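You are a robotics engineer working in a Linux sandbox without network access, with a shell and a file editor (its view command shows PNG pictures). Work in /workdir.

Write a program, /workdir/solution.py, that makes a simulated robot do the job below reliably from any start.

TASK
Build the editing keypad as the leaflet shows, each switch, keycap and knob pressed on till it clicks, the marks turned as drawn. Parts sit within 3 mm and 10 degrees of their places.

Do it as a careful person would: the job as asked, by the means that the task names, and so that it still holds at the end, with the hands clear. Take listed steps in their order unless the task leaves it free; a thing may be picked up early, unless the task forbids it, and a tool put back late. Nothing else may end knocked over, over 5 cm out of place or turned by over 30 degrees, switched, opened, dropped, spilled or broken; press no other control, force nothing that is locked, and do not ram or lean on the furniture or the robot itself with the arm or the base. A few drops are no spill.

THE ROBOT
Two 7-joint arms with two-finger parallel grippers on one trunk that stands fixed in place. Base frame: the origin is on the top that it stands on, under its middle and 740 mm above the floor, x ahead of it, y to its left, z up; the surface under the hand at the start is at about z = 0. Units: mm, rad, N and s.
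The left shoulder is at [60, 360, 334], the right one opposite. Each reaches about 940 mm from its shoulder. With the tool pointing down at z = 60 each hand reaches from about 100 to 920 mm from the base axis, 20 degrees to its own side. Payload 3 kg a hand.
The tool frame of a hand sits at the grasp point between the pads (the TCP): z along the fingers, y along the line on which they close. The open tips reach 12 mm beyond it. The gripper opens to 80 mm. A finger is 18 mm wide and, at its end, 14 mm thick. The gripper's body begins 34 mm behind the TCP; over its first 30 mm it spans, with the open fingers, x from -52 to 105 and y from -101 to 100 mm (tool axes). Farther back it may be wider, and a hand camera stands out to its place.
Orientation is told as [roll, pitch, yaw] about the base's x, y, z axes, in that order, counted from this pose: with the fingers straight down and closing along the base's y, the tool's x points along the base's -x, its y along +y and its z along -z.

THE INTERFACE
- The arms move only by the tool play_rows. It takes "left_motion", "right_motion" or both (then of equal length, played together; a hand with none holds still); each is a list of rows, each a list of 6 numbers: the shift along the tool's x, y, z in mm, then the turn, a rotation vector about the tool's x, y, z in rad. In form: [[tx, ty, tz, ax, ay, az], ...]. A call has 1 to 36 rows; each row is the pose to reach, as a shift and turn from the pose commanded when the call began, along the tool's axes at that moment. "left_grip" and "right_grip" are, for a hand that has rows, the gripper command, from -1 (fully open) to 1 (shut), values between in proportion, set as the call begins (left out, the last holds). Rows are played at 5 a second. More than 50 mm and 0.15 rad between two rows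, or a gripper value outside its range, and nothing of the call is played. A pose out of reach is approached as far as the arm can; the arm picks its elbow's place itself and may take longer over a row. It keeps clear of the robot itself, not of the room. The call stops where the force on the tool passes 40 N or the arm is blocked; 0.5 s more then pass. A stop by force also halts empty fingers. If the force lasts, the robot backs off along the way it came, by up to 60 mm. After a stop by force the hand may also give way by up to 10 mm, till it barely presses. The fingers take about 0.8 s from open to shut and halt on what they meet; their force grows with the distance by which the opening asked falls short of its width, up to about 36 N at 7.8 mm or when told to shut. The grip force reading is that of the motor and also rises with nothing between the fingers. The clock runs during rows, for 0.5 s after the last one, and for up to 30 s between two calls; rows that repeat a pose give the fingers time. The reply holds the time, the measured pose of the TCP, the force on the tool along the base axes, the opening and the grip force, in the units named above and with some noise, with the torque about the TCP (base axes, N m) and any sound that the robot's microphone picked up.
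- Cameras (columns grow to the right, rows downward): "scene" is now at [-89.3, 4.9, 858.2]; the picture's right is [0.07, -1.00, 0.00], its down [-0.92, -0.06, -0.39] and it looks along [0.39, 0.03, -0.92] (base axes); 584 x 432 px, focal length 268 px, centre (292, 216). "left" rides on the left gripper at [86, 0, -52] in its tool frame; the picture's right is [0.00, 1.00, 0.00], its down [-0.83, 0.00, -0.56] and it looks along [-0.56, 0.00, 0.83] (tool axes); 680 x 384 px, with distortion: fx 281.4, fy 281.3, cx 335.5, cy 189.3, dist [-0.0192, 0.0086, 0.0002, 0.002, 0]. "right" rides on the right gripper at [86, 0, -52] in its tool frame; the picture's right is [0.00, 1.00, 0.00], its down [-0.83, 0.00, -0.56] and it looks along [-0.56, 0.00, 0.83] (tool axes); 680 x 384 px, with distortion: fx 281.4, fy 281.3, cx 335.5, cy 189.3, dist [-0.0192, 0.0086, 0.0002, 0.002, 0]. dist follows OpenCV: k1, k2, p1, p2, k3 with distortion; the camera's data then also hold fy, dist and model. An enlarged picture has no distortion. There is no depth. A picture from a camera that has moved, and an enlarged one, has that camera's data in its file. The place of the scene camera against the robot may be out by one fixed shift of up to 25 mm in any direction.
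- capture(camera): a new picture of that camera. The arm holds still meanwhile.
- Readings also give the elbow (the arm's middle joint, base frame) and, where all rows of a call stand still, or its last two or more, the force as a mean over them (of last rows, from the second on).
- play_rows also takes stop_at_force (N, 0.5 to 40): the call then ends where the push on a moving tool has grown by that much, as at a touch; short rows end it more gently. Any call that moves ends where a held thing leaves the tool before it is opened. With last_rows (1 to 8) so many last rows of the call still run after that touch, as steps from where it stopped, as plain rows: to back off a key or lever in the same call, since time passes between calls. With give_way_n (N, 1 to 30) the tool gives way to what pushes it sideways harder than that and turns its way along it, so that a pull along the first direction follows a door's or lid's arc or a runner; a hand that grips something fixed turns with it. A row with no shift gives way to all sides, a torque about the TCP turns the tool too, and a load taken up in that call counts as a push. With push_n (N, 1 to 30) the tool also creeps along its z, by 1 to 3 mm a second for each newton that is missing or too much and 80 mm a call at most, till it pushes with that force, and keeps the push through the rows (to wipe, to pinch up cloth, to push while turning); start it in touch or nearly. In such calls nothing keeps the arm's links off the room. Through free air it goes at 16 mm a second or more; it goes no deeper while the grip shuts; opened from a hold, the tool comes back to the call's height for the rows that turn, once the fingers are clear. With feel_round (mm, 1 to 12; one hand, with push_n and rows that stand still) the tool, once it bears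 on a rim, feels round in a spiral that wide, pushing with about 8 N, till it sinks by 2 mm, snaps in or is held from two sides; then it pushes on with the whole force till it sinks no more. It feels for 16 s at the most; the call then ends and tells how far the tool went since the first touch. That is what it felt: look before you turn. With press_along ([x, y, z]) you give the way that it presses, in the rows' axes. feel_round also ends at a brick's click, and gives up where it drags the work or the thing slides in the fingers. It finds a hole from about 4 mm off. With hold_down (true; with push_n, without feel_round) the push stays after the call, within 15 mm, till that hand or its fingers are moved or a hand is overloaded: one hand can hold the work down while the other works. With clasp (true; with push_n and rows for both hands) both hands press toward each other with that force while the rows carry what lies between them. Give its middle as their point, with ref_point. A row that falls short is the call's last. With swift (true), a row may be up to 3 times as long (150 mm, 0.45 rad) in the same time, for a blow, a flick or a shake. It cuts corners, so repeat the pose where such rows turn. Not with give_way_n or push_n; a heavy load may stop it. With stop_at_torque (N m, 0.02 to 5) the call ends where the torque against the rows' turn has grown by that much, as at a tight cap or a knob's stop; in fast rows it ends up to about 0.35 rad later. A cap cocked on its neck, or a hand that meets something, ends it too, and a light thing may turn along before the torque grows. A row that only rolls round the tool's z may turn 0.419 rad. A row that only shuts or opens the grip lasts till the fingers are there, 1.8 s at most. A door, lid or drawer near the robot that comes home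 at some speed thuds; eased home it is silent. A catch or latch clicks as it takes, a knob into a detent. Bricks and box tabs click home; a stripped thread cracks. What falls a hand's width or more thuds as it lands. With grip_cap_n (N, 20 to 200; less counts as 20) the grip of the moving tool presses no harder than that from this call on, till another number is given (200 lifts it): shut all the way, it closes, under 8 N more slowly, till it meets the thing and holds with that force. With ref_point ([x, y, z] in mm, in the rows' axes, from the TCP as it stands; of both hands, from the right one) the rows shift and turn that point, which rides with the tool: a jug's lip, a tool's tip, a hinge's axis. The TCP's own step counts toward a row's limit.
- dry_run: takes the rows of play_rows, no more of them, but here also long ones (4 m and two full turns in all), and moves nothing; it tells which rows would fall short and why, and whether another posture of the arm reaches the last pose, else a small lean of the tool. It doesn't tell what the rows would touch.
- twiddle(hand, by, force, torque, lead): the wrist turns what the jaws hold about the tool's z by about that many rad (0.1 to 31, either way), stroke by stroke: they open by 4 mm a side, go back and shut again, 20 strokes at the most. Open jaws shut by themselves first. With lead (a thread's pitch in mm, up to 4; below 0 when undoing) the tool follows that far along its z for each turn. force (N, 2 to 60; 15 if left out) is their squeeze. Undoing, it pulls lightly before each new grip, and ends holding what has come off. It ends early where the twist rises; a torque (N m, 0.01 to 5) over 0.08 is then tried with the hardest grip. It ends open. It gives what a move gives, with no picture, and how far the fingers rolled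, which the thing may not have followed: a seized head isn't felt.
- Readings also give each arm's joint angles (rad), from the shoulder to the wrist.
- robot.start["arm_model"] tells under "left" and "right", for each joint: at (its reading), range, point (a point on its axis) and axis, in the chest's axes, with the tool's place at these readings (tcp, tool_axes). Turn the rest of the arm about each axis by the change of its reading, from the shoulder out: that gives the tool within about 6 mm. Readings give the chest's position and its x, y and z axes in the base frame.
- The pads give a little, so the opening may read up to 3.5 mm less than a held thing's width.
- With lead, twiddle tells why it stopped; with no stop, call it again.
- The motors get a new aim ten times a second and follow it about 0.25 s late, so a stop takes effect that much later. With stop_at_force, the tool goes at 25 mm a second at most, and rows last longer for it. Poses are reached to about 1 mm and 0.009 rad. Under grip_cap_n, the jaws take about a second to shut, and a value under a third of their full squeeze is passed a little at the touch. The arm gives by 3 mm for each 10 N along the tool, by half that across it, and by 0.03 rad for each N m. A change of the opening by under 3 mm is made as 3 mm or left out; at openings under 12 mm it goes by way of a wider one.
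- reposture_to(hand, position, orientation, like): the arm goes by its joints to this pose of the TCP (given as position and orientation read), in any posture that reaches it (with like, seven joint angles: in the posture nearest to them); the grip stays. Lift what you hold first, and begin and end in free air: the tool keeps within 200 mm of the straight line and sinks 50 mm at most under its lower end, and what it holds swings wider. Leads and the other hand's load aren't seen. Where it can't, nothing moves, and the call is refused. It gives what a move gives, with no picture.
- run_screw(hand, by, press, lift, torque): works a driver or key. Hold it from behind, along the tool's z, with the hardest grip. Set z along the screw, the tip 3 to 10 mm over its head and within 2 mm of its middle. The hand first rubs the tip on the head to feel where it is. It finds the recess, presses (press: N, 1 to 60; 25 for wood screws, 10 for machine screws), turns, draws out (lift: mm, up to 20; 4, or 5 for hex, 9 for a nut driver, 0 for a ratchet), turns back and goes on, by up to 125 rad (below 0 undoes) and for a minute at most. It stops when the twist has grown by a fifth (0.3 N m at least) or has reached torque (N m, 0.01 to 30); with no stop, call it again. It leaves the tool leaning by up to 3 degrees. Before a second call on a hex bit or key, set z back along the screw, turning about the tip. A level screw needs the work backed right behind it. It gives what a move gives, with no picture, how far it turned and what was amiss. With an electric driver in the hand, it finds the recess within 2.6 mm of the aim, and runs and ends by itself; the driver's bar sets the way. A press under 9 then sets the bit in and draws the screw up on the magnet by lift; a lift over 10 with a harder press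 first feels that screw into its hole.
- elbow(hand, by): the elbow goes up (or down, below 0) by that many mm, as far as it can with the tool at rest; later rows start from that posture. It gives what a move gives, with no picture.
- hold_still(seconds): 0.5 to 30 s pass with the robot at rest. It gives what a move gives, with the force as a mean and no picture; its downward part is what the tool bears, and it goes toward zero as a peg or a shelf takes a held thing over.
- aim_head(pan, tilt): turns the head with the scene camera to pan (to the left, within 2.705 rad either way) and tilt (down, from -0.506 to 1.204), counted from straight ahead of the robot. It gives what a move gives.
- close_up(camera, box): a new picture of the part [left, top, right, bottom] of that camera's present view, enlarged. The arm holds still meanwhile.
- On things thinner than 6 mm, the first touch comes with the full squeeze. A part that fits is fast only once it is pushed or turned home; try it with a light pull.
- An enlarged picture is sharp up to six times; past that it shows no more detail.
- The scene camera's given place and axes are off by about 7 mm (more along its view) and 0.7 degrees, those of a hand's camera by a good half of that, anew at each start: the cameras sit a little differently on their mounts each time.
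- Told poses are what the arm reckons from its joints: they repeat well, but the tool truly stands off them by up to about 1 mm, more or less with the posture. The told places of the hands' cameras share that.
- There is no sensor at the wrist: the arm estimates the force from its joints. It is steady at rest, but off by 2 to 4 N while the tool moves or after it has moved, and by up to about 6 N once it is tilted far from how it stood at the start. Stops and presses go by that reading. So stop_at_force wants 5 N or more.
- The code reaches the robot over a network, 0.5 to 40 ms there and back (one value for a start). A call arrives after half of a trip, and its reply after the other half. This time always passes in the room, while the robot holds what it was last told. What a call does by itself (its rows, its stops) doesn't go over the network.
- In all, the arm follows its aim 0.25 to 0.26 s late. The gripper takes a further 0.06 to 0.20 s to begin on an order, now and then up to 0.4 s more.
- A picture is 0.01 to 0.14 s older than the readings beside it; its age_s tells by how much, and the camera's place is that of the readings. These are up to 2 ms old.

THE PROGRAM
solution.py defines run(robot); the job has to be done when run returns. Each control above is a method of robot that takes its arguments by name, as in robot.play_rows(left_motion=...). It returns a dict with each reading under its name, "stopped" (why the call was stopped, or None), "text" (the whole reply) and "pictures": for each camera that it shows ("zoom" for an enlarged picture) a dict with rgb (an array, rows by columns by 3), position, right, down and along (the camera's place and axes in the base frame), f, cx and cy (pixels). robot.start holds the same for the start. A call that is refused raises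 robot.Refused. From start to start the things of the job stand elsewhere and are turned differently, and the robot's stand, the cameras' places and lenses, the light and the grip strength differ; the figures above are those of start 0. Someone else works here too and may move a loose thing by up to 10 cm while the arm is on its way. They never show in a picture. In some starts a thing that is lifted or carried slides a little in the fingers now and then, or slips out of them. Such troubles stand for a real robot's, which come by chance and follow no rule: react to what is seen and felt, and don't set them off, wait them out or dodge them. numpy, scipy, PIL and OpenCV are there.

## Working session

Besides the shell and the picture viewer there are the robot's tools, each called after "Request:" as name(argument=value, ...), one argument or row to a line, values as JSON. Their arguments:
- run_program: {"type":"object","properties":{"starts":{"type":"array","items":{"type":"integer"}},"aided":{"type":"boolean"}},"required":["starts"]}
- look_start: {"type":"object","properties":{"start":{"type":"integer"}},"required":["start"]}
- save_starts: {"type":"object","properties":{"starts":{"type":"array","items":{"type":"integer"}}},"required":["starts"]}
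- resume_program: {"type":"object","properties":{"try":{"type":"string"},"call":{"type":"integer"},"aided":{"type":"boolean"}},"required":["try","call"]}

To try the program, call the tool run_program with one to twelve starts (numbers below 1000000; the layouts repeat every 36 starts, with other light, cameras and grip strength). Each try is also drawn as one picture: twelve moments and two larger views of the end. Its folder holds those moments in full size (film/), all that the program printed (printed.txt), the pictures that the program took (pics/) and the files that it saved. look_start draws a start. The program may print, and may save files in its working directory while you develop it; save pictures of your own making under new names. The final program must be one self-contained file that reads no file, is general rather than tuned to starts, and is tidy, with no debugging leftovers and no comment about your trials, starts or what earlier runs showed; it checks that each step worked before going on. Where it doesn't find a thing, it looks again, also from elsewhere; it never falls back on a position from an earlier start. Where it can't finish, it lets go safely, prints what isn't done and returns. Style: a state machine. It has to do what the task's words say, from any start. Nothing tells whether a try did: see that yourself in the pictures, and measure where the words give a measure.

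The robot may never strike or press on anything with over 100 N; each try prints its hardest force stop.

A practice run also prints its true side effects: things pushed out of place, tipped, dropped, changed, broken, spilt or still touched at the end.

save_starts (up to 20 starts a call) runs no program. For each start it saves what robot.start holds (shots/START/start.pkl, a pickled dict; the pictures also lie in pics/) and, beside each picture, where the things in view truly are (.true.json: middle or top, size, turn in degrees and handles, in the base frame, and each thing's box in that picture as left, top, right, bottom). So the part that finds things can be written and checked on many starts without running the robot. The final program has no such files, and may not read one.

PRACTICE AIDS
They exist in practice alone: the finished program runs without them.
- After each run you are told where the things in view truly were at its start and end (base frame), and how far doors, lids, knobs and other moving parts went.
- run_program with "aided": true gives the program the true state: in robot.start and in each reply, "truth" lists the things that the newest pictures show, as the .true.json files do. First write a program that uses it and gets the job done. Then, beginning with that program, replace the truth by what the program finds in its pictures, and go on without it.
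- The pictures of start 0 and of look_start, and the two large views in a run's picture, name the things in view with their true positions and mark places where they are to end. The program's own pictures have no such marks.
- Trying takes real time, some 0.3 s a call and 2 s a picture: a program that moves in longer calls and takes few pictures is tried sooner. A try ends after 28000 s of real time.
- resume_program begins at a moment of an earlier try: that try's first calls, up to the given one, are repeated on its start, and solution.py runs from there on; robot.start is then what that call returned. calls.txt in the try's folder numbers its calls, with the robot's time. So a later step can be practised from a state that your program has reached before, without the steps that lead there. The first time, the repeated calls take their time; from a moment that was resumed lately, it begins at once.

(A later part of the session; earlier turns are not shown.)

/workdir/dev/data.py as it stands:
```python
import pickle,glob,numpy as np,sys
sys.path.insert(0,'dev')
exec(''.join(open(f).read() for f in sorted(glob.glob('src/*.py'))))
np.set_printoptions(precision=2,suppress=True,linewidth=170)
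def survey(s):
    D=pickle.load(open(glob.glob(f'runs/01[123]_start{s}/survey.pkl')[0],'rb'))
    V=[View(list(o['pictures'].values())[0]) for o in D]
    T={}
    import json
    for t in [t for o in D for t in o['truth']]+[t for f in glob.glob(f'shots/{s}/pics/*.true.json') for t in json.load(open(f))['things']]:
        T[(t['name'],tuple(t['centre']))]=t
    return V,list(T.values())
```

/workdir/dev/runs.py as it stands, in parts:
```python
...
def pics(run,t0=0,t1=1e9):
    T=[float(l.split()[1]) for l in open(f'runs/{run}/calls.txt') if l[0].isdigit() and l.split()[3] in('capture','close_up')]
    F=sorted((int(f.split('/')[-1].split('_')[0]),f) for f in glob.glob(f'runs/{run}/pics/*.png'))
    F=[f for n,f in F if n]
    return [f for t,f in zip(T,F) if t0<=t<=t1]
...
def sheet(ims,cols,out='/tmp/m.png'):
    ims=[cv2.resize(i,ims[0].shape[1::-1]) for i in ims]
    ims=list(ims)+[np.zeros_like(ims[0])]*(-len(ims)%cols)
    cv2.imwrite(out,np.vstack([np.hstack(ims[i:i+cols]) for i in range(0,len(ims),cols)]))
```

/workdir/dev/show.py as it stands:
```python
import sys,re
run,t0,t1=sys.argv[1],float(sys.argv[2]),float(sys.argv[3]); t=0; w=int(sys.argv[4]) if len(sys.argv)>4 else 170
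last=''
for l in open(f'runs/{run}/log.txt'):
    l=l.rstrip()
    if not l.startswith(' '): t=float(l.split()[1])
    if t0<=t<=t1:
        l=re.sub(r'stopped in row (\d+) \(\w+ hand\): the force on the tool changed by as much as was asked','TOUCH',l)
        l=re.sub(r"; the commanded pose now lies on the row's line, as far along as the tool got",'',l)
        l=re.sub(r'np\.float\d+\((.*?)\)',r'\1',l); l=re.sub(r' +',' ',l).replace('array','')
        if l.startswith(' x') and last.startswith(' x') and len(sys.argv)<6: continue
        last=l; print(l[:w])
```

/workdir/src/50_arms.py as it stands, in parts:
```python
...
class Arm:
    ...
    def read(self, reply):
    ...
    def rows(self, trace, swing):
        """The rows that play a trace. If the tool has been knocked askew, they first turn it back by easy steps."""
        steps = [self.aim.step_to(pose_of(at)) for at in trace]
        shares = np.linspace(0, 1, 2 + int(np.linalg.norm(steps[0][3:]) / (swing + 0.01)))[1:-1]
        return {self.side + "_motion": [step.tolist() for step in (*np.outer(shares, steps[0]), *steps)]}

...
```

```bash
cd /workdir; cat dev/x_nudge.py; cat dev/runs.py; python dev/show.py 042_start305 745 1200 170 all | grep -v "^ x \|odd\|creep" | head -120
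```

```text
TIME_CAP = 2500


class Clumsy(Builder):
    def carry(self):
        arm, job = self.arm, self.job
        chance = {"switch": 0.22, "keycap": 0.25, "knob": 0.6}[job.part.kind.group]
        if job.slot and not job.tries and self.rng.random() < chance and self.quota[job.part.kind.group] > 0:
            self.quota[job.part.kind.group] -= 1
            arm.rise(hover(arm.at)[2])
            way = self.planner.way(job.goal)
            if way:
                trace = arm.trace(way, 10, 0.06)
                near = [k for k, at in enumerate(trace) if np.linalg.norm((at - job.goal)[:2]) < 45]
                k = self.rng.choice(near) if self.rng.random() < 0.9 else self.rng.integers(len(trace))
                k = max(0, k - 2)
                if k: arm.move(*trace[:k:3], trace[k])
                arm.move(*trace[k:k + 5], opening=job.grip.opening + 6, step=15)
                log("    FORCED", arm.pose.p); self.fumbles = 2
                arm.grip(0)
                return self.mishap
        return super().carry()


def run(robot):
    builder = Clumsy(robot)
    builder.rng = np.random.default_rng(int(robot.start["pictures"]["scene"]["rgb"].sum()))
    builder.quota = {"switch": 2, "keycap": 3, "knob": 2}
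    builder.run()
exec(open('/workdir/dev/data.py').read())
import json,re
def log(*a): pass
def pics(run,t0=0,t1=1e9):
    T=[float(l.split()[1]) for l in open(f'runs/{run}/calls.txt') if l[0].isdigit() and l.split()[3] in('capture','close_up')]
    F=sorted((int(f.split('/')[-1].split('_')[0]),f) for f in glob.glob(f'runs/{run}/pics/*.png'))
    F=[f for n,f in F if n]
    return [f for t,f in zip(T,F) if t0<=t<=t1]
def load(f,fix=np.zeros(6)):
    d=json.load(open(f[:-4]+'.json')); d['rgb']=cv2.imread(f)[...,::-1]
    return View(d,fix)
def fixes(run):
    F={}
    for l in open(f'runs/{run}/log.txt'):
        if l.split()[:1]==['fix']:
            n=[float(v) for v in re.findall(r'-?\d+\.?\d*',l)]; F[l.split()[1]]=np.r_[n[1:4],np.radians(n[4:7])]
    return F
def overlay(view,shape,pose,crop=None,k=1):
    im=cv2.resize(view.image[...,::-1].astype(np.uint8),None,fx=k,fy=k,interpolation=cv2.INTER_CUBIC)
    e=Edges(view,shape,pose)
    for p,m in zip(view.project(pose(e.points)),e.marked):
        cv2.circle(im,tuple(np.round(((p+.5)*k-.5)*16).astype(int)),14,(0,255,0) if m else (0,0,255),-1,cv2.LINE_AA,4)
    if crop:
        c=(view.project(pose((0,0,6)))+.5)*k; h=crop*view.scale(pose.p)*k
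        im=cv2.resize(cv2.getRectSubPix(im,(int(2*h),int(2*h)),tuple(map(float,c))),(400,400),interpolation=cv2.INTER_AREA)
    return im
def sheet(ims,cols,out='/tmp/m.png'):
    ims=[cv2.resize(i,ims[0].shape[1::-1]) for i in ims]
    ims=list(ims)+[np.zeros_like(ims[0])]*(-len(ims)%cols)
    cv2.imwrite(out,np.vstack([np.hstack(ims[i:i+cols]) for i in range(0,len(ims),cols)]))
choose 776.60
 JOB right switch [ 12.31 212.42 16.08 -4.2 -0.5 ] -> None [350.56 131.52 16.08 1.64 -0.5 ] 3
approach 799.90
 seen [-0.84 2.26 0. ] 0.92
choose 806.60
 stuck switch [132.36 309.95 8.12] 0
 stuck switch [ 7.28 222.08 7.85] 8
survey 825.20
 case [229.69 113.53 -0.45] -86.25 [-0.03 0. 0.01]
 parts [('blue ', 210, -224), ('knob', 183, 329), ('switc', 8, 219), ('orang', 300, -210), ('yello', 303, -134), ('knob', 348, -145), ('green', 325, -82), ('purpl', 339, 
choose 836.40
search 836.40
 case [229.31 113.57 -0.24] -86.25 [-0.38 0.04 0.21]
 suspects []
 suspects [(0.15, 318, 234, 8), (0.11, 282, 206, 8), (0.04, 482, 218, 8), (0.04, 410, 218, 8), (0.03, 438, 66, 8)]
 suspects [(0.16, 313, 233, 8), (0.15, 317, 233, 8), (0.12, 282, 25, 34), (0.1, 109, 25, 8), (0.1, 176, 201, 34), (0.1, 164, 197, 8)]
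 examined [313.9 233.57 8. ] [313.9 233.57 8. ] [('switch', ([317.53, 242.2 , 4.79]), -5.5, 30, 0.22)]
 case [229.78 113.53 -0.45] -86.26 [ 0.46 -0.04 -0.2 ]
 parts [('blue ', 210, -224), ('knob', 183, 329), ('switc', 8, 219), ('orang', 300, -210), ('yello', 303, -134), ('knob', 348, -145), ('green', 325, -82), ('purpl', 339, 
 suspects [(0.25, 126, 306, 8), (0.25, 123, 307, 8), (0.24, 122, 305, 8), (0.24, 126, 307, 8), (0.2, 317, 348, 8), (0.19, 316, 346, 8)]
 examined [126.98 306.75 8. ] [126.98 306.75 8. ] [('switch', ([131.22, 309.26, 8.06]), 0.6, 111, 0.65), ('switch', ([131.93, 310.19, 5.95]), -1.6, 101, 0.66)]
choose 908.80
 JOB right switch [ 12.28 212.41 16.08 2.08 -0.5 ] -> None [350.55 131.52 16.08 1.64 -0.5 ] 3
approach 925.70
 seen [-0.86 1.99 0. ] 0.90
take 932.50
 . right 933.70 stopped in row 2 (right hand): the arm was blocked (arm near the robot's body); the commanded pose is now the measured one None [ 26.4 187.5 68.2] [-0.3 -
lose 934.80
choose 934.80
 stuck switch [131.93 310.19 5.95] 0
survey 934.80
 case [229.7 113.53 -0.47] -86.26 [-0.07 -0. -0.03]
 parts [('blue ', 210, -224), ('knob', 183, 329), ('switc', 8, 219), ('orang', 300, -210), ('yello', 303, -134), ('knob', 348, -145), ('green', 325, -82), ('purpl', 339, 
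choose 949.80
search 949.80
 case [229.43 113.45 -0.14] -86.22 [-0.27 -0.08 0.33]
 suspects [(1.0, 7, 221, 7)]
 suspects [(0.35, 123, 309, 8), (0.31, -92, 165, 8), (0.25, -92, 193, 8), (0.16, -96, 125, 8), (0.12, -64, 145, 8), (0.08, -88, 93, 8)]
 examined [123.25 309.8 8. ] [123.25 309.8 8. ] [('switch', ([132.17, 309.9 , 7.79]), 0.3, 100, 0.84), ('switch', ([132.18, 309.9 , 7.78]), 0.3, 100, 0.83)]
choose 1014.50
 stuck switch [132.17 309.9 7.79] 0
 stuck switch [ 8.4 221.65 7.85] 11
survey 1042.20
 case [229.71 113.63 -0.49] -86.26 [ 0.27 0.18 -0.34]
 parts [('blue ', 210, -224), ('knob', 183, 329), ('switc', 8, 219), ('orang', 300, -210), ('knob', 348, -145), ('yello', 303, -134), ('green', 325, -82), ('purpl', 339, 
choose 1052.80
search 1052.80
 case [229.54 113.6 -0.14] -86.21 [-0.17 -0.03 0.35]
 suspects []
 suspects [(0.26, 135, 313, 8), (0.18, 115, 297, 8), (0.13, -72, 145, 8), (0.09, -96, 153, 8), (0.09, -28, 193, 8), (0.06, 63, 237, 8)]
 examined [135.25 313.8 8. ] [135.25 313.8 8. ] [('switch', ([131.64, 310.09, 6.07]), -1.4, 100, 0.73), ('switch', ([131.63, 310.08, 6.07]), -1.4, 100, 0.72)]
choose 1101.20
 JOB right switch [ 10.4 216.45 16.08 -4.2 -0.5 ] -> None [390.4 94.01 16.08 1.64 -0.5 ] 3
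approach 1124.90
 seen [-0.15 0.06 0. ] 0.90
take 1131.70
 . right 1133.00 stopped in row 2 (right hand): the arm was blocked (arm near the robot's body); the commanded pose is now the measured one None [ 24.6 192.5 67.3] [ 0.4 
lose 1134.10
choose 1134.10
 stuck switch [131.64 310.09 6.07] 0
finish 1134.10
```

```bash
cd /workdir; ls runs/042_start305/ ; ls runs/042_start305/pics | wc -l; grep -n "thud" runs/042_start305/log.txt | cut -c1-200; grep -n "DROP\|ASTRAY\|STRESS" runs/042_start305/log.txt | cut -c1-200
```

```text
calls.txt
film
film.png
log.txt
pics
printed.txt
solution.py
420
432:   . left 753.90 None thud [244.5 400.4 134.2] [ 1.5 -1.8 -0.2] 79.40
```

```bash
cd /workdir; grep -n "parts\|JOB" runs/042_start305/log.txt | cut -c1-420 | head -24; ls -d runs/*start17 runs/*start53 runs/*start89 runs/*start125 runs/*start161 runs/*start197 runs/*start233 runs/*start269 2>/dev/null
cat > /tmp/a.py <<'E'
exec(open('/workdir/dev/runs.py').read())
F=pics('042_start305',545,580)
print(F)
sheet([cv2.imread(f) for f in F[:6]],2)
E
python /tmp/a.py
```

```text
72:    parts [('blue ', 210, -224), ('switc', 233, -45), ('knob', 183, 329), ('switc', 68, 163), ('orang', 300, -210), ('yello', 303, -134), ('knob', 348, -145), ('green', 325, -82), ('purpl', 339, 54), ('pink ', 386, -103), ('switc', 386, 0), ('white', 360, 200), ('switc', 314, 226), ('switc', 417, 408), ('switc', 396, 372), ('switc', 327, 275), ('black', 465, -62), ('red k', 430, 42), ('switc', 437, 133), ('switc',
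74:  JOB right switch [314.56 227.    15.8    1.33   0.  ] -> switch 1 [240.95 186.16  39.3    1.65   0.  ] 1
96:  JOB right switch [ 68.03 163.72  15.8    1.79   0.  ] -> switch 2 [242.88 161.05  39.8    1.65   0.  ] 1
115:  JOB right switch [386.36  -0.01  15.8    1.22   0.  ] -> switch 2 [243.12 161.14  39.7    1.65   0.  ] 1
137:  JOB right switch [327.65 275.81  15.8    2.17   0.  ] -> switch 3 [244.96 136.1   39.79   1.65   0.  ] 1
167:  JOB right switch [383.78  68.57  16.39  -2.71   0.85] -> None [360.71 112.35  15.74   1.65  -0.48] 3
182:  JOB right switch [361.89 116.84  15.8    1.66   0.  ] -> switch 3 [245.01 136.47  39.87   1.65   0.  ] 1
205:  JOB right switch [234.   -45.28  15.8    1.03   0.  ] -> switch 4 [246.84 111.5   39.8    1.65   0.  ] 1
227:  JOB right switch [437.06 133.69  15.8   -0.22   0.  ] -> switch 5 [249.49  86.94  39.71   1.65   0.  ] 1
249:  JOB left switch [417.25 408.23  13.3   -1.45   0.  ] -> None [390.   250.    13.3   -1.49  -0.  ] 1
261:  JOB right switch [391.36 250.6   15.8    0.08   0.  ] -> switch 6 [197.81 182.85  40.29   1.65   0.  ] 1
283:  JOB left switch [396.66 372.28  13.3   -0.83   0.  ] -> None [390.   250.    13.3   -1.49   0.  ] 1
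295:  JOB right switch [390.49 250.62  15.8    0.08   0.  ] -> switch 7 [200.24 158.27  40.09   1.65   0.  ] 1
318:  JOB left switch [513.49 401.98  13.3   -1.54   0.  ] -> None [390.  150.   13.3  -1.5   0. ] 1
422:    parts [('blue ', 210, -224), ('knob', 183, 329), ('switc', 8, 219), ('orang', 300, -210), ('yello', 303, -134), ('knob', 348, -145), ('green', 325, -82), ('purpl', 339, 54), ('pink ', 386, -103), ('white', 360, 200), ('red k', 430, 42), ('black', 465, -62)] ['switch']
441:  JOB right switch [ 12.31 212.42  16.08  -4.2   -0.5 ] -> None [350.56 131.52  16.08   1.64  -0.5 ] 3
449:    parts [('blue ', 210, -224), ('knob', 183, 329), ('switc', 8, 219), ('orang', 300, -210), ('yello', 303, -134), ('knob', 348, -145), ('green', 325, -82), ('purpl', 339, 54), ('pink ', 386, -103), ('white', 360, 200), ('black', 465, -62), ('red k', 430, 42)] ['switch']
476:    parts [('blue ', 210, -224), ('knob', 183, 329), ('switc', 8, 219), ('orang', 300, -210), ('yello', 303, -134), ('knob', 348, -145), ('green', 325, -82), ('purpl', 339, 54), ('pink ', 386, -103), ('white', 360, 200), ('black', 465, -62), ('red k', 430, 42)] ['switch']
486:  JOB right switch [ 12.28 212.41  16.08   2.08  -0.5 ] -> None [350.55 131.52  16.08   1.64  -0.5 ] 3
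496:    parts [('blue ', 210, -224), ('knob', 183, 329), ('switc', 8, 219), ('orang', 300, -210), ('yello', 303, -134), ('knob', 348, -145), ('green', 325, -82), ('purpl', 339, 54), ('pink ', 386, -103), ('white', 360, 200), ('black', 465, -62), ('red k', 430, 42)] ['switch']
519:    parts [('blue ', 210, -224), ('knob', 183, 329), ('switc', 8, 219), ('orang', 300, -210), ('knob', 348, -145), ('yello', 303, -134), ('green', 325, -82), ('purpl', 339, 54), ('pink ', 386, -103), ('white', 360, 200), ('black', 465, -62), ('red k', 430, 42)] ['switch']
539:  JOB right switch [ 10.4  216.45  16.08  -4.2   -0.5 ] -> None [390.4   94.01  16.08   1.64  -0.5 ] 3
runs/013_start17
runs/028_start53
runs/029_start89
runs/033_start125
runs/036_start197
runs/038_start269
['runs/042_start305/pics/538_zoom.png', 'runs/042_start305/pics/553_zoom.png', 'runs/042_start305/pics/556_zoom.png', 'runs/042_start305/pics/559_zoom.png', 'runs/042_start305/pics/562_zoom.png', 'runs/042_start305/pics/575_zoom.png']
```

View /tmp/m.png

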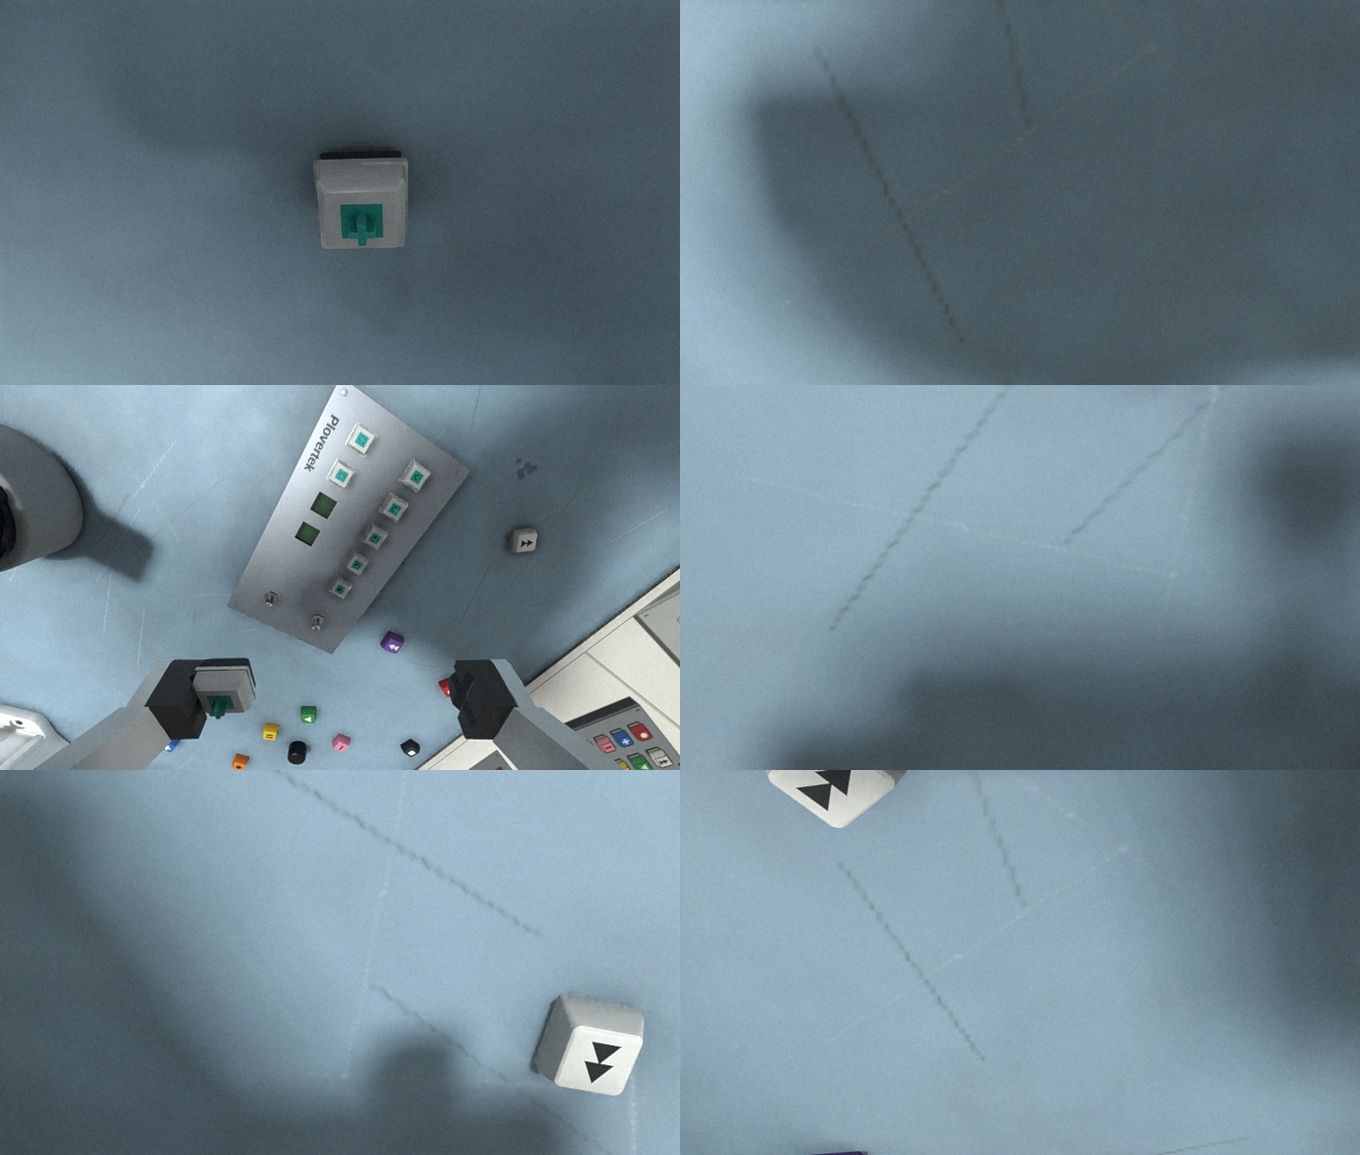

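```bash
cd /workdir; sed -n 94,116p runs/042_start305/log.txt | cut -c1-220; echo; grep -c "set down" runs/0[2-4]*/log.txt | awk -F: '{s+=$2} END {print "set downs", s}'; grep "set down.*\[\]" runs/0[2-4]*/log.txt | wc -l;  grep -H "thud" runs/0[2-4]*/log.txt | awk '{ if ($NF>60) print }' | cut -c1-200
```

```text
    after [-0.24  0.17  0.  ] 0.13 0.83
choose 130.60
  JOB right switch [ 68.03 163.72  15.8    1.79   0.  ] -> switch 2 [242.88 161.05  39.8    1.65   0.  ] 1
approach 130.60
    not there
lose 132.50
choose 132.50
search 132.50
    case [225.73 112.93  -0.1 ] -85.64 [ 0.21  0.1  -0.1 ]
    suspects [(1.0, 68, 163, 7)]
      odd 0.045116145
      x right [330.   0. 200.   0.   0.] 1 row 6, 7, 8 (row 6: joint 2, 7 at its end (1 is at the shoulder); short by 12.0 mm and 1.326 rad; another posture of the arm reaches the last pose)
      x right [330.   0. 200.   0.   0.] 3 row 9, 10, 11, 12 (row 9: joint 2, 7 at its end (1 is at the shoulder); short by 1.0 mm and 1.466 rad; another posture of the arm reaches the last pos
      x right [330.   0. 200.   0.   0.] 6 row 10, 11, 12 (row 10: joint 2, 7 at its end (1 is at the shoulder); short by 5.0 mm and 1.466 rad; another posture of the arm reaches the last pose)
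      odd 0.1821791
      odd 0.11518817
      examined [ 68.03 163.72   7.85] [ 68.03 163.72   7.85] [('switch', array([ 59.1 , 172.47,  14.3 ]), np.float64(5.7), 119, np.float64(0.15))]
      x right [ 68.03 163.72 142.85   4.36   0.15] 1 row 6, 7, 8 (row 6: the arm would meet the robot's body; short by 12.0 mm and 1.536 rad; another posture of the arm reaches the last pose)
      x right [ 68.03 163.72 142.85   4.36   0.15] 3 row 7, 8, 9, 10, 11, 12 (row 7: the arm would meet the robot's body; short by 0.0 mm and 0.593 rad; another posture of the arm reaches the last pose)
      x right [ 68.03 163.72 142.85   4.36   0.15] 6 row 6, 7, 8, 9, 10, 11, 12 (row 6: the arm would meet the robot's body; short by 2.0 mm and 0.611 rad; another posture of the arm reaches the last pos
choose 167.20
  JOB right switch [386.36  -0.01  15.8    1.22   0.  ] -> switch 2 [243.12 161.14  39.7    1.65   0.  ] 1
approach 167.20

set downs 1359
149
runs/037_start220/log.txt:   . right 644.90 None thud [300.6 244.9 117.6] [2.4 1.4 3.4] 79.90
runs/042_start305/log.txt:   . left 753.90 None thud [244.5 400.4 134.2] [ 1.5 -1.8 -0.2] 79.40
```

```bash
cd /workdir; cat src/50_arms.py
```

```text
# ---------------------------------------------------------------- arms

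TIPS = 12.5   # how far the finger tips reach beyond the tool's origin
CARRY = 68.0  # the height of the tool at which a held part clears everything on the case
SHOULDER_Z, WRIST_BACK, WRIST_ASIDE = 334.0, 207.0, 88.0  # the wrist's middle lies behind the tool and off its axis
HAND_TOP = np.array([300.0, 45.0])  # how far the rim at the top of the wrist lies behind the tool, and off its axis

# The gripper as blocks (lowest and highest corner, tool axes): body, the box on its back, camera, wrist.
HAND_BLOCKS = np.array([[(-22, -102, -110), (22, 102, -34)], [(-52, -18, -77), (-28, 18, -40)],
                        [(70, -16, -80), (94, 16, -43)], [(94, -16, -80), (107, 16, -54)],
                        [(-60, -60, -250), (60, 60, -110)]], float)
FINGER_BLOCKS = np.array([[(-9, 0, -9), (9, 14.5, TIPS)], [(-10.5, 4, -34), (10.5, 25.5, -6)]], float)
HAND_POINTS = np.vstack([grid(*block, spacing) for block, spacing in zip(HAND_BLOCKS, (15, 12, 14, 14, 60))]
                        + [at_height(disc(90), -112)])
FINGER_POINTS = np.vstack([grid(*block, spacing) for block, spacing in zip(FINGER_BLOCKS, (5, 11))])
PALM, *FINGER = [prism(rectangle(low[0], high[0], low[1], high[1]), low[2], high[2])
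                 for low, high in (HAND_BLOCKS[0], *FINGER_BLOCKS)]


def hand_points(opening):
    finger = FINGER_POINTS + (0, opening / 2, 0)
    return np.vstack([HAND_POINTS, finger, finger * (1, -1, 1)])


def hand_screens(tool, opening):
    """What blocks the view of a hand's camera, as (solid, pose) pairs."""
    fingers = [tool @ Pose.flat(0, 0, 0, yaw) @ Pose((0, opening / 2, 0)) for yaw in (0, np.pi)]
    return [(PALM, tool)] + [(solid, finger) for solid in FINGER for finger in fingers]


def stance(position, yaw, pitch=0.0):
    """A pose of the tool as (x, y, z, yaw, pitch)."""
    return np.r_[position, yaw, pitch]


def pose_of(at):
    return tool_pose(at[:3], at[3], at[4])


def stance_of(pose):
    return stance(pose.p, pose.yaw, np.arcsin(pose.R[2, 0]))


def at_level(at, z):
    return np.r_[at[:2], z, at[3:]]


def raised(at, by):
    return at_level(at, at[2] + by)


def backed(at, rise):
    """The stance in which the hand is this much higher, drawn back along its fingers."""
    return at + np.r_[rise * np.tan(at[4]) * np.array([np.cos(at[3]), np.sin(at[3])]), rise, 0, 0]


def hover(at):
    """The stance from which the tool comes down on this one."""
    return backed(at, max(CARRY - at[2], min(30, 90 - at[2]), 0))


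def sweep(at, opening, shutting):
    """Points of the hand in a stance and on its way down to it; if it is `shutting`, also between its fingers."""
    between = grid((-9, -opening / 2, -9), (9, opening / 2, TIPS), 6)
    points = pose_of(at)(np.vstack([hand_points(opening)] + [between] * shutting))
    rises = (0, 9, 18, 32) if at[4] and at[2] < 50 else (0,)
    return np.vstack([points + (backed(at, rise) - at)[:3] for rise in rises])


def zoom_box(view, points, margin):
    """The part of a camera's view that holds these points with `margin` mm round them."""
    pixels = view.project(points)
    pad = margin * view.scale(np.mean(points, 0))
    low, high = pixels.min(0) - pad, pixels.max(0) + pad
    half = view.size / 2 * np.clip(((high - low) / view.size).max(), 1 / 6, 1)
    middle = np.clip((low + high) / 2, half, view.size - half)
    return [int(round(value)) for value in np.r_[middle - half, middle + half]]


class Arm:
    """One arm with its gripper and camera."""

    def __init__(self, robot, side):
        self.robot, self.side, self.sign = robot, side, 1 if side == "left" else -1
        self.shoulder = np.array(robot.start["arm_model"][side]["point"][0][:2])
        self.clicked, self.shut = False, False
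        self.read(robot.start)
        self.aim = self.pose
        self.lens = View(robot.start["pictures"][side])
        self.mount = self.pose.inverse() @ self.lens.told
        self.fix, self.calibrated = np.zeros(6), False
        self.ready = stance((330, 0, 200), 0)
        self.park = stance((330, 560 * self.sign, 240), 0.6 * self.sign)

    def read(self, reply):
        axes = Rotation.from_euler("xyz", reply[self.side + "_orientation"]).as_matrix() @ TOOL_DOWN
        self.pose = Pose(reply[self.side + "_position"], axes)
        self.width, self.joints = reply[self.side + "_width"], reply[self.side + "_joint angles"]
        self.force = np.array(reply[self.side + "_contact_force"])  #DBG
        self.stopped = reply["stopped"]
        self.clicked = self.clicked or "snap" in str(reply.get("heard"))
        self.time = reply["time"]  #DBG
        if abs(self.joints[4]) > 2 and not getattr(self, "was_flipped", False): log("   FLIP", self.side, self.time, np.array(self.joints), stance_of(self.pose))  #DBG
        self.was_flipped = abs(self.joints[4]) > 2  #DBG
        if self.stopped or reply.get("heard"): log("   .", self.side, self.time, self.stopped, reply.get("heard"), self.pose.p, self.force, self.width)  #DBG

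    @property
    def at(self):
        return stance_of(self.aim)

    @property
    def holding(self):
        return self.shut and self.width > 4

    @property
    def slouches(self):
        """Whether the elbow has drifted so far aside that joints may meet their limits."""
        return max(abs(self.joints[2]), abs(self.joints[4])) > 0.6

    def bearing(self, at):
        return np.arctan2(*(at[:2] - self.shoulder)[::-1])

    def twist(self, at):
        """How far a stance turns the wrist from the middle of its range."""
        return wrap(at[3] - self.bearing(at) + self.sign * QUARTER / 2)

    def wrist(self, at):
        """Where a stance puts the middle of the wrist, counted from the shoulder."""
        tool = pose_of(at).moved(-np.r_[self.shoulder, SHOULDER_Z])
        inward = tool.inverse().p[:2]
        return tool((*WRIST_ASIDE * inward / np.linalg.norm(inward), -WRIST_BACK))

    def strain(self, at):
        """By how much a stance brings the wrist nearer to the shoulder than the arm folds.
        Fingers that point away from the shoulder need more room."""
        outward = -np.sin(at[4]) * np.cos(at[3] - self.bearing(at))
        return 214 + 120 * max(0, outward) - np.linalg.norm(self.wrist(at))

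    def porch(self, bearing, yaw, z):
        """A stance at this bearing from the shoulder in which the arm is free to swing round."""
        return stance((*self.shoulder + 330 * np.array([np.cos(bearing), np.sin(bearing)]), z), yaw)

    def swung(self, at, bearing):
        """The same stance, swung round the shoulder to this bearing."""
        swing = bearing - self.bearing(at)
        return np.r_[self.shoulder + turn(swing * UP)[:2, :2] @ (at[:2] - self.shoulder), at[2], at[3] + swing, at[4]]

    def wound(self, at):
        """The same stance with its yaw counted within the range of the wrist."""
        return np.r_[at[:3], self.bearing(at) - self.sign * QUARTER / 2 + self.twist(at), at[4]]

    def trace(self, path, step, swing, start=None):
        """Stances along the path from where the arm is, no more than `step` mm and `swing` rad apart."""
        here, trace = self.wound(self.at if start is None else start), []
        for there in map(self.wound, path):
            if np.linalg.norm(there[:2] - here[:2]) < 30 and abs(wrap(there[3] - here[3])) < 0.3:
                there[3] = here[3] + wrap(there[3] - here[3])
            count = max(1, int(np.ceil(max(np.linalg.norm((there - here)[:3]) / step,
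                                           np.linalg.norm((there - here)[3:]) / swing))))
            trace += list(np.linspace(here, there, count + 1)[1:])
            here = there
        return trace

    def rows(self, trace, swing):
        """The rows that play a trace. If the tool has been knocked askew, they first turn it back by easy steps."""
        steps = [self.aim.step_to(pose_of(at)) for at in trace]
        shares = np.linspace(0, 1, 2 + int(np.linalg.norm(steps[0][3:]) / (swing + 0.01)))[1:-1]
        return {self.side + "_motion": [step.tolist() for step in (*np.outer(shares, steps[0]), *steps)]}

    def trouble(self, path):
        """What keeps the arm from following the path, or None."""
        try:
            reply = self.robot.dry_run(**self.rows(self.trace(path, 150, 0.7), 0.7))
        except self.robot.Refused as refusal:
            return str(refusal)
        return reply.get(self.side + " hand would fall short")

    def move(self, *path, rest=0, opening=None, step=45.0, **options):
        """Follows the path and stays at its end for `rest` rows; tells whether the tool got there."""
        trace = self.trace(path, step, 0.135)
        trace += trace[-1:] * rest
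        if opening is not None:
            options[self.side + "_grip"], self.shut = 1 - opening / 40, opening == 0
        for first in range(0, len(trace), 32):
            piece = trace[first:first + 32]
            reply = self.robot.play_rows(**self.rows(piece, 0.135), **options)
            self.read(reply)
            self.aim = pose_of(piece[-1])
            miss = 0 if "stop_at_force" in options else apart(self.aim, self.pose)
            if not self.stopped and miss > 5: log("   ASTRAY", self.aim.step_to(self.pose), np.array(self.joints), {k: v for k, v in reply.items() if not k.startswith(("left_", "right_", "chest", "head", "text", "pictures", "time"))})  #DBG
            if self.stopped or miss > 3.5 or "commanded pose" in reply["text"]:
                self.aim = self.pose
            if self.stopped or miss > 8:
                return False
        return True

    def creep(self, goal, heights, tolerance, point=np.zeros(3)):
        """Comes down on a stance by way of these heights over it, trimming its aim at each so that
        `point` (tool axes) gets to where it should. The last step is repeated if it ends too far off."""
        trim = np.zeros(5)
        for height in (*heights, *heights[-1:] * 3):
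            wanted = backed(goal, height)
            if not self.move(wanted + trim, step=4, stop_at_force=8):
                return False
            miss = self.pose(point) - pose_of(wanted)(point)
            if np.linalg.norm(miss) > 8:
                self.aim = self.pose
                return False
            trim[:4] -= 0.5 * np.r_[miss, wrap(self.pose.yaw - wanted[3])]
            if height == heights[-1] and np.all(np.abs(miss) < tolerance):
                break
        log("    creep", self.pose(point) - pose_of(wanted)(point), np.degrees(pose_of(wanted).step_to(self.pose)[3:]))  #DBG
        return True

    def touch_down(self, z, force=6):
        """Sinks slowly toward this height until the tool meets something with this force."""
        self.move(at_level(self.at, z), step=1.3, stop_at_force=force)

    def circle(self, z, radius):
        """Sinks toward this height and draws a small circle, so that a part that bears on a rim finds its way in."""
        centre = at_level(self.at, z)
        ring = [centre + np.r_[offset, 0, 0, 0] for offset in disc(radius, 8) if radius]
        self.move(centre, *ring, *ring[:1], centre, step=1.0, stop_at_force=28)

    def grip(self, opening):
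        """Takes any load off the tool, then opens or shuts the fingers."""
        if self.pose.p[2] - self.at[2] > 1:
            self.move(at_level(self.at, self.pose.p[2]))
        self.move(raised(self.at, 0.4 if opening else 0), rest=2, opening=opening)

    def rise(self, z=CARRY):
        """Draws back along the fingers to this height, unless the tool is there already."""
        return self.at[2] > z - 1 or self.move(backed(self.at, z - self.at[2]), step=20, rest=1)

    def draw_back(self, z):
        """Brings the hand toward the robot; tells whether nothing stopped it. Near the wall it first rises
        to this height, leaning back so that its top gets no nearer to the cabinet that hangs there."""
        def top(lean):
            return HAND_TOP @ (np.cos(lean), np.sin(lean))

        x, y, start, yaw, pitch = self.at
        leans = np.linspace(-pitch, 0.8, 11)[1:] if x > 520 and start < z else []
        path = [stance((x, y, min(z, start - 1 + top(-pitch) - top(lean))), yaw, -lean) for lean in leans]
        self.move(*path, stance((min(x, 380), y, z if path else start), yaw), rest=1, step=25)
        return not self.stopped

    def reposture(self, at):
        """Goes to a stance in free air with the elbow up; tells whether that was possible."""
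        at = self.wound(at)
        reach, rise = np.linalg.norm(at[:2] - self.shoulder) - WRIST_ASIDE, at[2] + WRIST_BACK - SHOULDER_Z
        span = min(np.hypot(reach, rise), 715)
        lift = np.arctan2(reach, rise) - np.arccos(np.clip((span ** 2 - 47600) / (653 * span), -1, 1)) - 0.255
        bend = np.pi + 0.467 - np.arccos(np.clip((260900 - span ** 2) / 256600, -1, 1))
        like = [-self.sign * self.bearing(at), lift, 0, min(bend, 3), 0, np.pi - lift - bend,
                self.sign * (at[3] - self.bearing(at))]
        try:
            self.read(self.robot.reposture_to(hand=self.side, position=at[:3].tolist(), like=list(map(float, like)),
                                              orientation=[0.0, float(at[4]), float(wrap(at[3]))]))
        except self.robot.Refused:
            log("   reposture refused", np.array(self.joints), __import__("sys").exc_info()[1])  #DBG
            return False
        self.aim = self.pose
        return not self.stopped

    def would_see(self, points, at):
        """Which of the points the camera has well in view when the open hand is in this stance."""
        lens, tool = self.lens, pose_of(at)
        lens.camera = tool @ self.mount
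        return lens.inside(lens.project(points), 40) & ~lens.hidden(points, hand_screens(tool, 80), 5)

    def look(self, points=None, margin=0.0):
        """A picture from the hand's camera, enlarged round `points` if they are given."""
        if points is None:
            picture = self.robot.capture(camera=self.side)["pictures"][self.side]
        else:
            self.lens.camera = (self.pose @ self.mount).nudged(self.fix)
            box = zoom_box(self.lens, np.array(points), margin)
            picture = self.robot.close_up(camera=self.side, box=box)["pictures"]["zoom"]
        view = View(picture, self.fix)
        view.tool = view.told @ self.mount.inverse()
        view.screens = hand_screens(view.tool, self.width)
        return view
```

```bash
cd /workdir; awk '$2>556 && $2<570' runs/042_start305/calls.txt | cut -c1-200; head -3 runs/042_start305/calls.txt; python dev/show.py 037_start220 560 660 170 all | grep -v "^ x \|odd\|creep" | head -50; cat dev/build.sh; cat dev/dbg*.py | head -40
```

```text
505 559.2 s play_rows
506 562.4 s play_rows
507 563.9 s play_rows
508 565.2 s play_rows
509 566.5 s play_rows
510 566.5 s close_up
511 566.7 s dry_run
512 568.4 s play_rows
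513 568.4 s close_up
514 568.5 s dry_run
1 4.4 s play_rows
2 7.1 s play_rows
3 9.0 s reposture_to
#!/bin/bash
# dev build keeps the #DBG lines; "final" drops them
cd /workdir
if [ "$1" = final ]; then cat src/*.py | grep -v '#DBG' > solution.py
else cat src/*.py dev/dbg.py $1 > solution.py; fi
python -m pyflakes solution.py 2>/dev/null; python -c "import solution"


np.set_printoptions(precision=2, suppress=True, linewidth=200)
LOG = []


def log(*items):
    LOG.append(" ".join(f"{i:.2f}" if isinstance(i, float) else str(i) for i in items))
    with open("log.txt", "a") as f:
        f.write(LOG[-1] + "\n")
TIME_CAP = 2400
```

```bash
cd /workdir; grep -n -B28 -A6 "thud.*79.90" runs/037_start220/log.txt | grep -v "  x \|odd" | cut -c1-190; sed -n 318,330p runs/042_start305/log.txt | cut -c1-200
```

```text
394-      examined [445.52 216.9    8.  ] [424.52 228.9   29.  ] [('switch', array([414.56, 221.65,  25.1 ]), np.float64(17.0), 161, np.float64(0.25))]
403-      examined [281.52 256.9    8.  ] [284.52 235.9   -7.  ] [('switch', array([295.89, 230.04,  -3.85]), np.float64(-13.4), 115, np.float64(0.28))]
409-      examined [249.52 276.9    8.  ] [264.52 276.9    2.  ] [('switch', array([273.54, 268.92,   9.81]), np.float64(-0.1), 65, np.float64(0.03))]
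410:   . right 644.90 None thud [300.6 244.9 117.6] [2.4 1.4 3.4] 79.90
  JOB left switch [513.49 401.98  13.3   -1.54   0.  ] -> None [390.  150.   13.3  -1.5   0. ] 1
approach 540.30
    seen [ 3.38 -1.38  0.  ] 0.96
take 546.80
    creep [ 1.03 -0.51 -0.1 ] [-0.29  0.11 -0.01]
    gripped -0.10 13.90
carry 552.30
set_down 559.20
    creep [ 1.  -0.1  0.3] [-0.11 -0.23 -0.03]
    set down [390.91 150.22   8.05] []
choose 566.50
search 566.50
    case [229.67 112.58   0.44] -86.74 [ 1.92 -1.13  0.27]
```

```bash
cd /workdir; sed -n 1,410p runs/037_start220/log.txt | grep -v "  x \|odd\|examined\|suspects" | tail -32 | cut -c1-190
```

```text
    creep [-0.88  0.04 -0.1 ] [ 0.06  0.29 -0.02]
    gripped -0.10 14.50
carry 458.30
aim 462.40
    held [-0.91 -0.88 -0.29] [0.14 0.03 0.14] 0.69 1.00 [-0.92 -0.88 15.41]
    case [349.54 177.73  -0.08] -88.49 [-0.02 -0.22  0.32]
    creep [ 0.07  0.31 -0.13] [ 0.11  0.29 -0.01]
press 466.30
   . right 467.70 stopped in row 4 (right hand): the force on the tool changed by as much as was asked; the commanded pose now lies on the row's line, as far along as the tool got None [324.
    touch 0.63 False 2.31
    circle 3.23 False [1.6 3.2 5.6] [0.54 0.29]
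push_home 472.20
   . right 477.60 stopped in row 13 (right hand): the force on the tool changed by as much as was asked; the commanded pose now lies on the row's line, as far along as the tool got snap [325
    home -0.47 True [-1.9  0.6  4.4]
check 479.40
    after [ 0.97 -0.25 -0.  ] 0.30 0.96
choose 479.40
  JOB right switch [430.53 125.6   13.3   -0.37   0.  ] -> None [309.89  -6.    13.3    1.6    0.  ] 1
approach 479.40
    seen [0.01 0.29 0.  ] 0.99
take 485.90
    creep [-0.84 -0.29 -0.5 ] [-0.29  0.29  0.12]
    gripped -0.60 14.20
carry 490.90
set_down 496.00
    creep [-1.09 -0.7  -1.6 ] [-0.29 -0.4   0.41]
   . right 500.90 stopped in row 5 (right hand): the force on the tool changed by as much as was asked; the commanded pose now lies on the row's line, as far along as the tool got None [309.
    set down [309.1   -9.69   7.3 ] []
choose 503.30
search 503.30
    case [349.52 176.9   -0.37] -88.37 [-0.02 -0.83 -0.29]
   . right 644.90 None thud [300.6 244.9 117.6] [2.4 1.4 3.4] 79.90
```

```bash
cd /workdir; cat > solution.py <<'E'
def run(robot):
    def go(rows, grip=None, **k):
        if grip is not None: k["left_grip"] = grip
        r = robot.play_rows(left_motion=rows, **k)
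        print(rows[-1], grip, r["left_position"], r["left_width"], r["stopped"], r.get("heard"), r["left_contact_force"])
        return r
    Z = [0, 0, 0, 0, 0, 0]
    def down(d, n): return [[0, 0, d * (i + 1) / n, 0, 0, 0] for i in range(n)]
    def stuck():
        robot.capture(camera="left")
        return go([Z] * 3, 1)["left_width"] > 4
    for attempt in range(5):
        if not stuck():
            print("free before attempt", attempt); break
        r = go([Z])
        d = r["left_position"][2] - 13.3
        go(down(d - 5, 4) + down(d - 5, 1))
        go(down(5.3, 5), stop_at_force=6)
        go([Z] * 3, 1 - 21.4 / 40)
        if attempt >= 1:
            go([[0, 0, -0.3, 0, 0, 0]] * 3, -1)
        if attempt >= 2:
            go(down(3, 4), stop_at_force=10)
        go(down(-55, 4))
    robot.capture(camera="left")
E
```

```text
(no output)
```

Request:
resume_program(
  try="042_start305",
  call=510,
)

```text
start 305: the program ran to its end; ended at 618 s after 43 calls; force stops 0; side effects: kp switch is still touched; picture: runs/043_start305/film.png
truly, at the start (base frame, mm): keypad case middle [225.0, 112.0, 19.0], turned -86.0 degrees; key switch middle [516.0, 401.0, 8.0], turned 93.0 degrees; knurled knob middle [185.0, 330.0, 9.0], turned -135.0 degrees; knurled knob middle [346.0, -147.0, 9.0], turned -96.0 degrees; leaflet middle [595.0, 90.0, 133.0], turned -89.0 degrees
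truly, at the end (base frame, mm): keypad case middle [230.0, 112.0, 19.0], turned -87.0 degrees; white keycap middle [361.0, 199.0, 5.0], turned -138.0 degrees; key switch middle [249.0, 135.0, 27.0], turned -87.0 degrees; key switch middle [252.0, 86.0, 27.0], turned 3.0 degrees; black keycap middle [464.0, -65.0, 5.0], turned -9.0 degrees; purple keycap middle [339.0, 53.0, 5.0], turned -171.0 degrees; key switch middle [358.0, 149.0, 61.0], turned 94.0 degrees; red keycap middle [430.0, 40.0, 5.0], turned 64.0 degrees; key switch middle [251.0, 110.0, 27.0], turned -87.0 degrees; knurled knob middle [185.0, 330.0, 9.0], turned -135.0 degrees; knurled knob middle [346.0, -147.0, 9.0], turned -96.0 degrees; leaflet middle [595.0, 90.0, 133.0], turned -89.0 degrees
.400000000000006, 0, 0, 0] None [390.7, 149.3, 18.6] 13.9 None None [0.3, -0.8, 1.8]
[0, 0, 5.3, 0, 0, 0] None [390.8, 149.5, 13.9] 13.9 None None [0.8, 0.8, 1.2]
[0, 0, 0, 0, 0, 0] 0.4650000000000001 [390.7, 149.6, 13.2] 20.9 None None [1.5, 0.3, 1.0]
[0, 0, -0.3, 0, 0, 0] -1 [390.7, 149.6, 13.1] 79.9 None None [1.6, 0.2, 1.1]
[0, 0, -55.0, 0, 0, 0] None [390.3, 149.7, 68.5] 79.9 None None [0.7, -0.8, -0.9]
[0, 0, 0, 0, 0, 0] 1 [390.4, 149.6, 68.4] 14.1 None None [0.8, -0.8, -0.8]
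[0, 0, 0, 0, 0, 0] None [390.4, 149.6, 68.4] 14.1 None None [0.6, -0.7, -0.9]
[0, 0, 50.10000000000001, 0, 0, 0] None [391.0, 149.3, 18.8] 13.9 None None [2.3, -0.7, 0.5]
[0, 0, 5.3, 0, 0, 0] None [390.8, 149.6, 12.8] 13.9 None None [2.7, -0.9, 0.7]
[0, 0, 0, 0, 0, 0] 0.4650000000000001 [390.8, 149.6, 12.8] 20.9 None None [2.7, -1.0, 0.9]
[0, 0, -0.3, 0, 0, 0] -1 [390.8, 149.5, 13.8] 80.1 None None [1.1, -0.7, 0.6]
[0, 0, 3.0, 0, 0, 0] None [390.8, 149.5, 12.5] 80.1 None None [0.6, 0.1, 6.3]
[0, 0, -55.0, 0, 0, 0] None [390.2, 149.8, 65.4] 80.1 None None [0.0, -1.3, 0.4]
[0, 0, 0, 0, 0, 0] 1 [390.3, 149.8, 65.3] 14.1 None None [0.0, -1.2, 0.6]
[0, 0, 0, 0, 0, 0] None [390.3, 149.8, 65.3] 14.1 None None [0.1, -1.2, 0.5]
[0, 0, 47.0, 0, 0, 0] None [390.8, 149.6, 18.7] 13.9 None None [0.5, -1.2, 0.3]
[0, 0, 5.3, 0, 0, 0] None [390.7, 149.7, 13.1] 13.9 None None [2.1, -1.7, 1.2]
[0, 0, 0, 0, 0, 0] 0.4650000000000001 [390.7, 149.7, 13.0] 20.9 None None [2.0, -1.8, 1.2]
[0, 0, -0.3, 0, 0, 0] -1 [390.6, 149.8, 13.5] 80.1 None None [1.8, -0.8, -0.3]
[0, 0, 3.0, 0, 0, 0] None [390.8, 149.7, 12.5] 80.1 stopped in row 4 (left hand): the force on the tool changed by as much as was asked; the commanded pose now lies on the row's line, as far along as the tool got None [0.6, -0.6, 2.6]
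[0, 0, -55.0, 0, 0, 0] None [390.6, 149.8, 67.2] 80.1 None None [1.5, -0.9, -1.8]
[0, 0, 0, 0, 0, 0] 1 [390.7, 149.8, 67.0] 14.1 None None [1.4, -1.0, -1.8]
[0, 0, 0, 0, 0, 0] None [390.7, 149.8, 67.0] 14.1 None None [1.3, -0.9, -1.8]
[0, 0, 48.7, 0, 0, 0] None [390.5, 149.5, 18.9] 13.9 None None [1.2, -0.3, 0.8]
[0, 0, 5.3, 0, 0, 0] None [390.4, 149.6, 13.5] 13.9 None None [1.3, 1.0, 0.8]
[0, 0, 0, 0, 0, 0] 0.4650000000000001 [390.4, 149.6, 13.4] 20.9 None None [1.3, 1.0, 0.7]
[0, 0, -0.3, 0, 0, 0] -1 [390.4, 149.6, 13.4] 80.1 None None [1.3, 1.1, 0.8]
[0, 0, 3.0, 0, 0, 0] None [390.7, 149.4, 12.1] 80.1 None None [2.6, 1.0, 5.1]
[0, 0, -55.0, 0, 0, 0] None [390.6, 149.8, 65.6] 80.1 None None [1.5, -1.6, -1.0]
```

```bash
cd /workdir; python dev/show.py 042_start305 776 826 230 all | head -60; cat dev/offline.py; grep -n "switc', 68" runs/042_start305/log.txt | head -1 | cut -c1-50; sed -n 72p runs/042_start305/log.txt | cut -c400-700
```

```text
choose 776.60
 x left [ 12.31 212.42 16.08 -4.2 -0.5 ] 1 row 4, 5, 6 (row 4: joint 4 at its end (1 is at the shoulder); short by 7.0 mm and 0.052 rad; another posture of the arm reaches the last pose)
 x left [ 12.31 212.42 16.08 -4.2 -0.5 ] 3 row 6, 7, 8, 9 (row 6: joint 4 at its end (1 is at the shoulder); short by 31.0 mm and 4.328 rad; another posture of the arm reaches the last pose)
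 JOB right switch [ 12.31 212.42 16.08 -4.2 -0.5 ] -> None [350.56 131.52 16.08 1.64 -0.5 ] 3
approach 799.90
 seen [-0.84 2.26 0. ] 0.92
choose 806.60
 stuck switch [132.36 309.95 8.12] 0
 stuck switch [ 7.28 222.08 7.85] 8
survey 825.20
 case [229.69 113.53 -0.45] -86.25 [-0.03 0. 0.01]
 parts [('blue ', 210, -224), ('knob', 183, 329), ('switc', 8, 219), ('orang', 300, -210), ('yello', 303, -134), ('knob', 348, -145), ('green', 325, -82), ('purpl', 339, 54), ('pink ', 386, -103), ('white', 360, 200), ('black', 46
exec(open('/workdir/dev/runs.py').read())
class Fake:
    Refused=Exception
    def __init__(s,n): s.start=pickle.load(open(f'shots/{n}/start.pkl','rb'))
def world(s):
    V,T=survey(s); b=Builder(Fake(s)); B=b.bench
    B.leaflet,B.leaflet_margin=find_leaflet(V[0]),9.0
    for t in T:
        c=t['centre']; n=t['name']
        if 'leaflet' in n: continue
        k=SWITCH if 'switch' in n else KNOB if 'knob' in n else next((k for k in KEYCAPS if k.name in n),None)
        if k: B.parts.append(Part(k,Pose.flat(c[0],c[1],0,np.radians(t['yaw'])),1))
        else: tc=t
    g=[Pose.flat(*tc['centre'][:2],0,np.radians(tc['yaw'])+k*QUARTER) for k in range(4)]
    B.case=g[0]
    return b,tc
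72:    parts [('blue ', 210, -224), ('switc', 233,
7, 133), ('switc', 513, 401)] []
```

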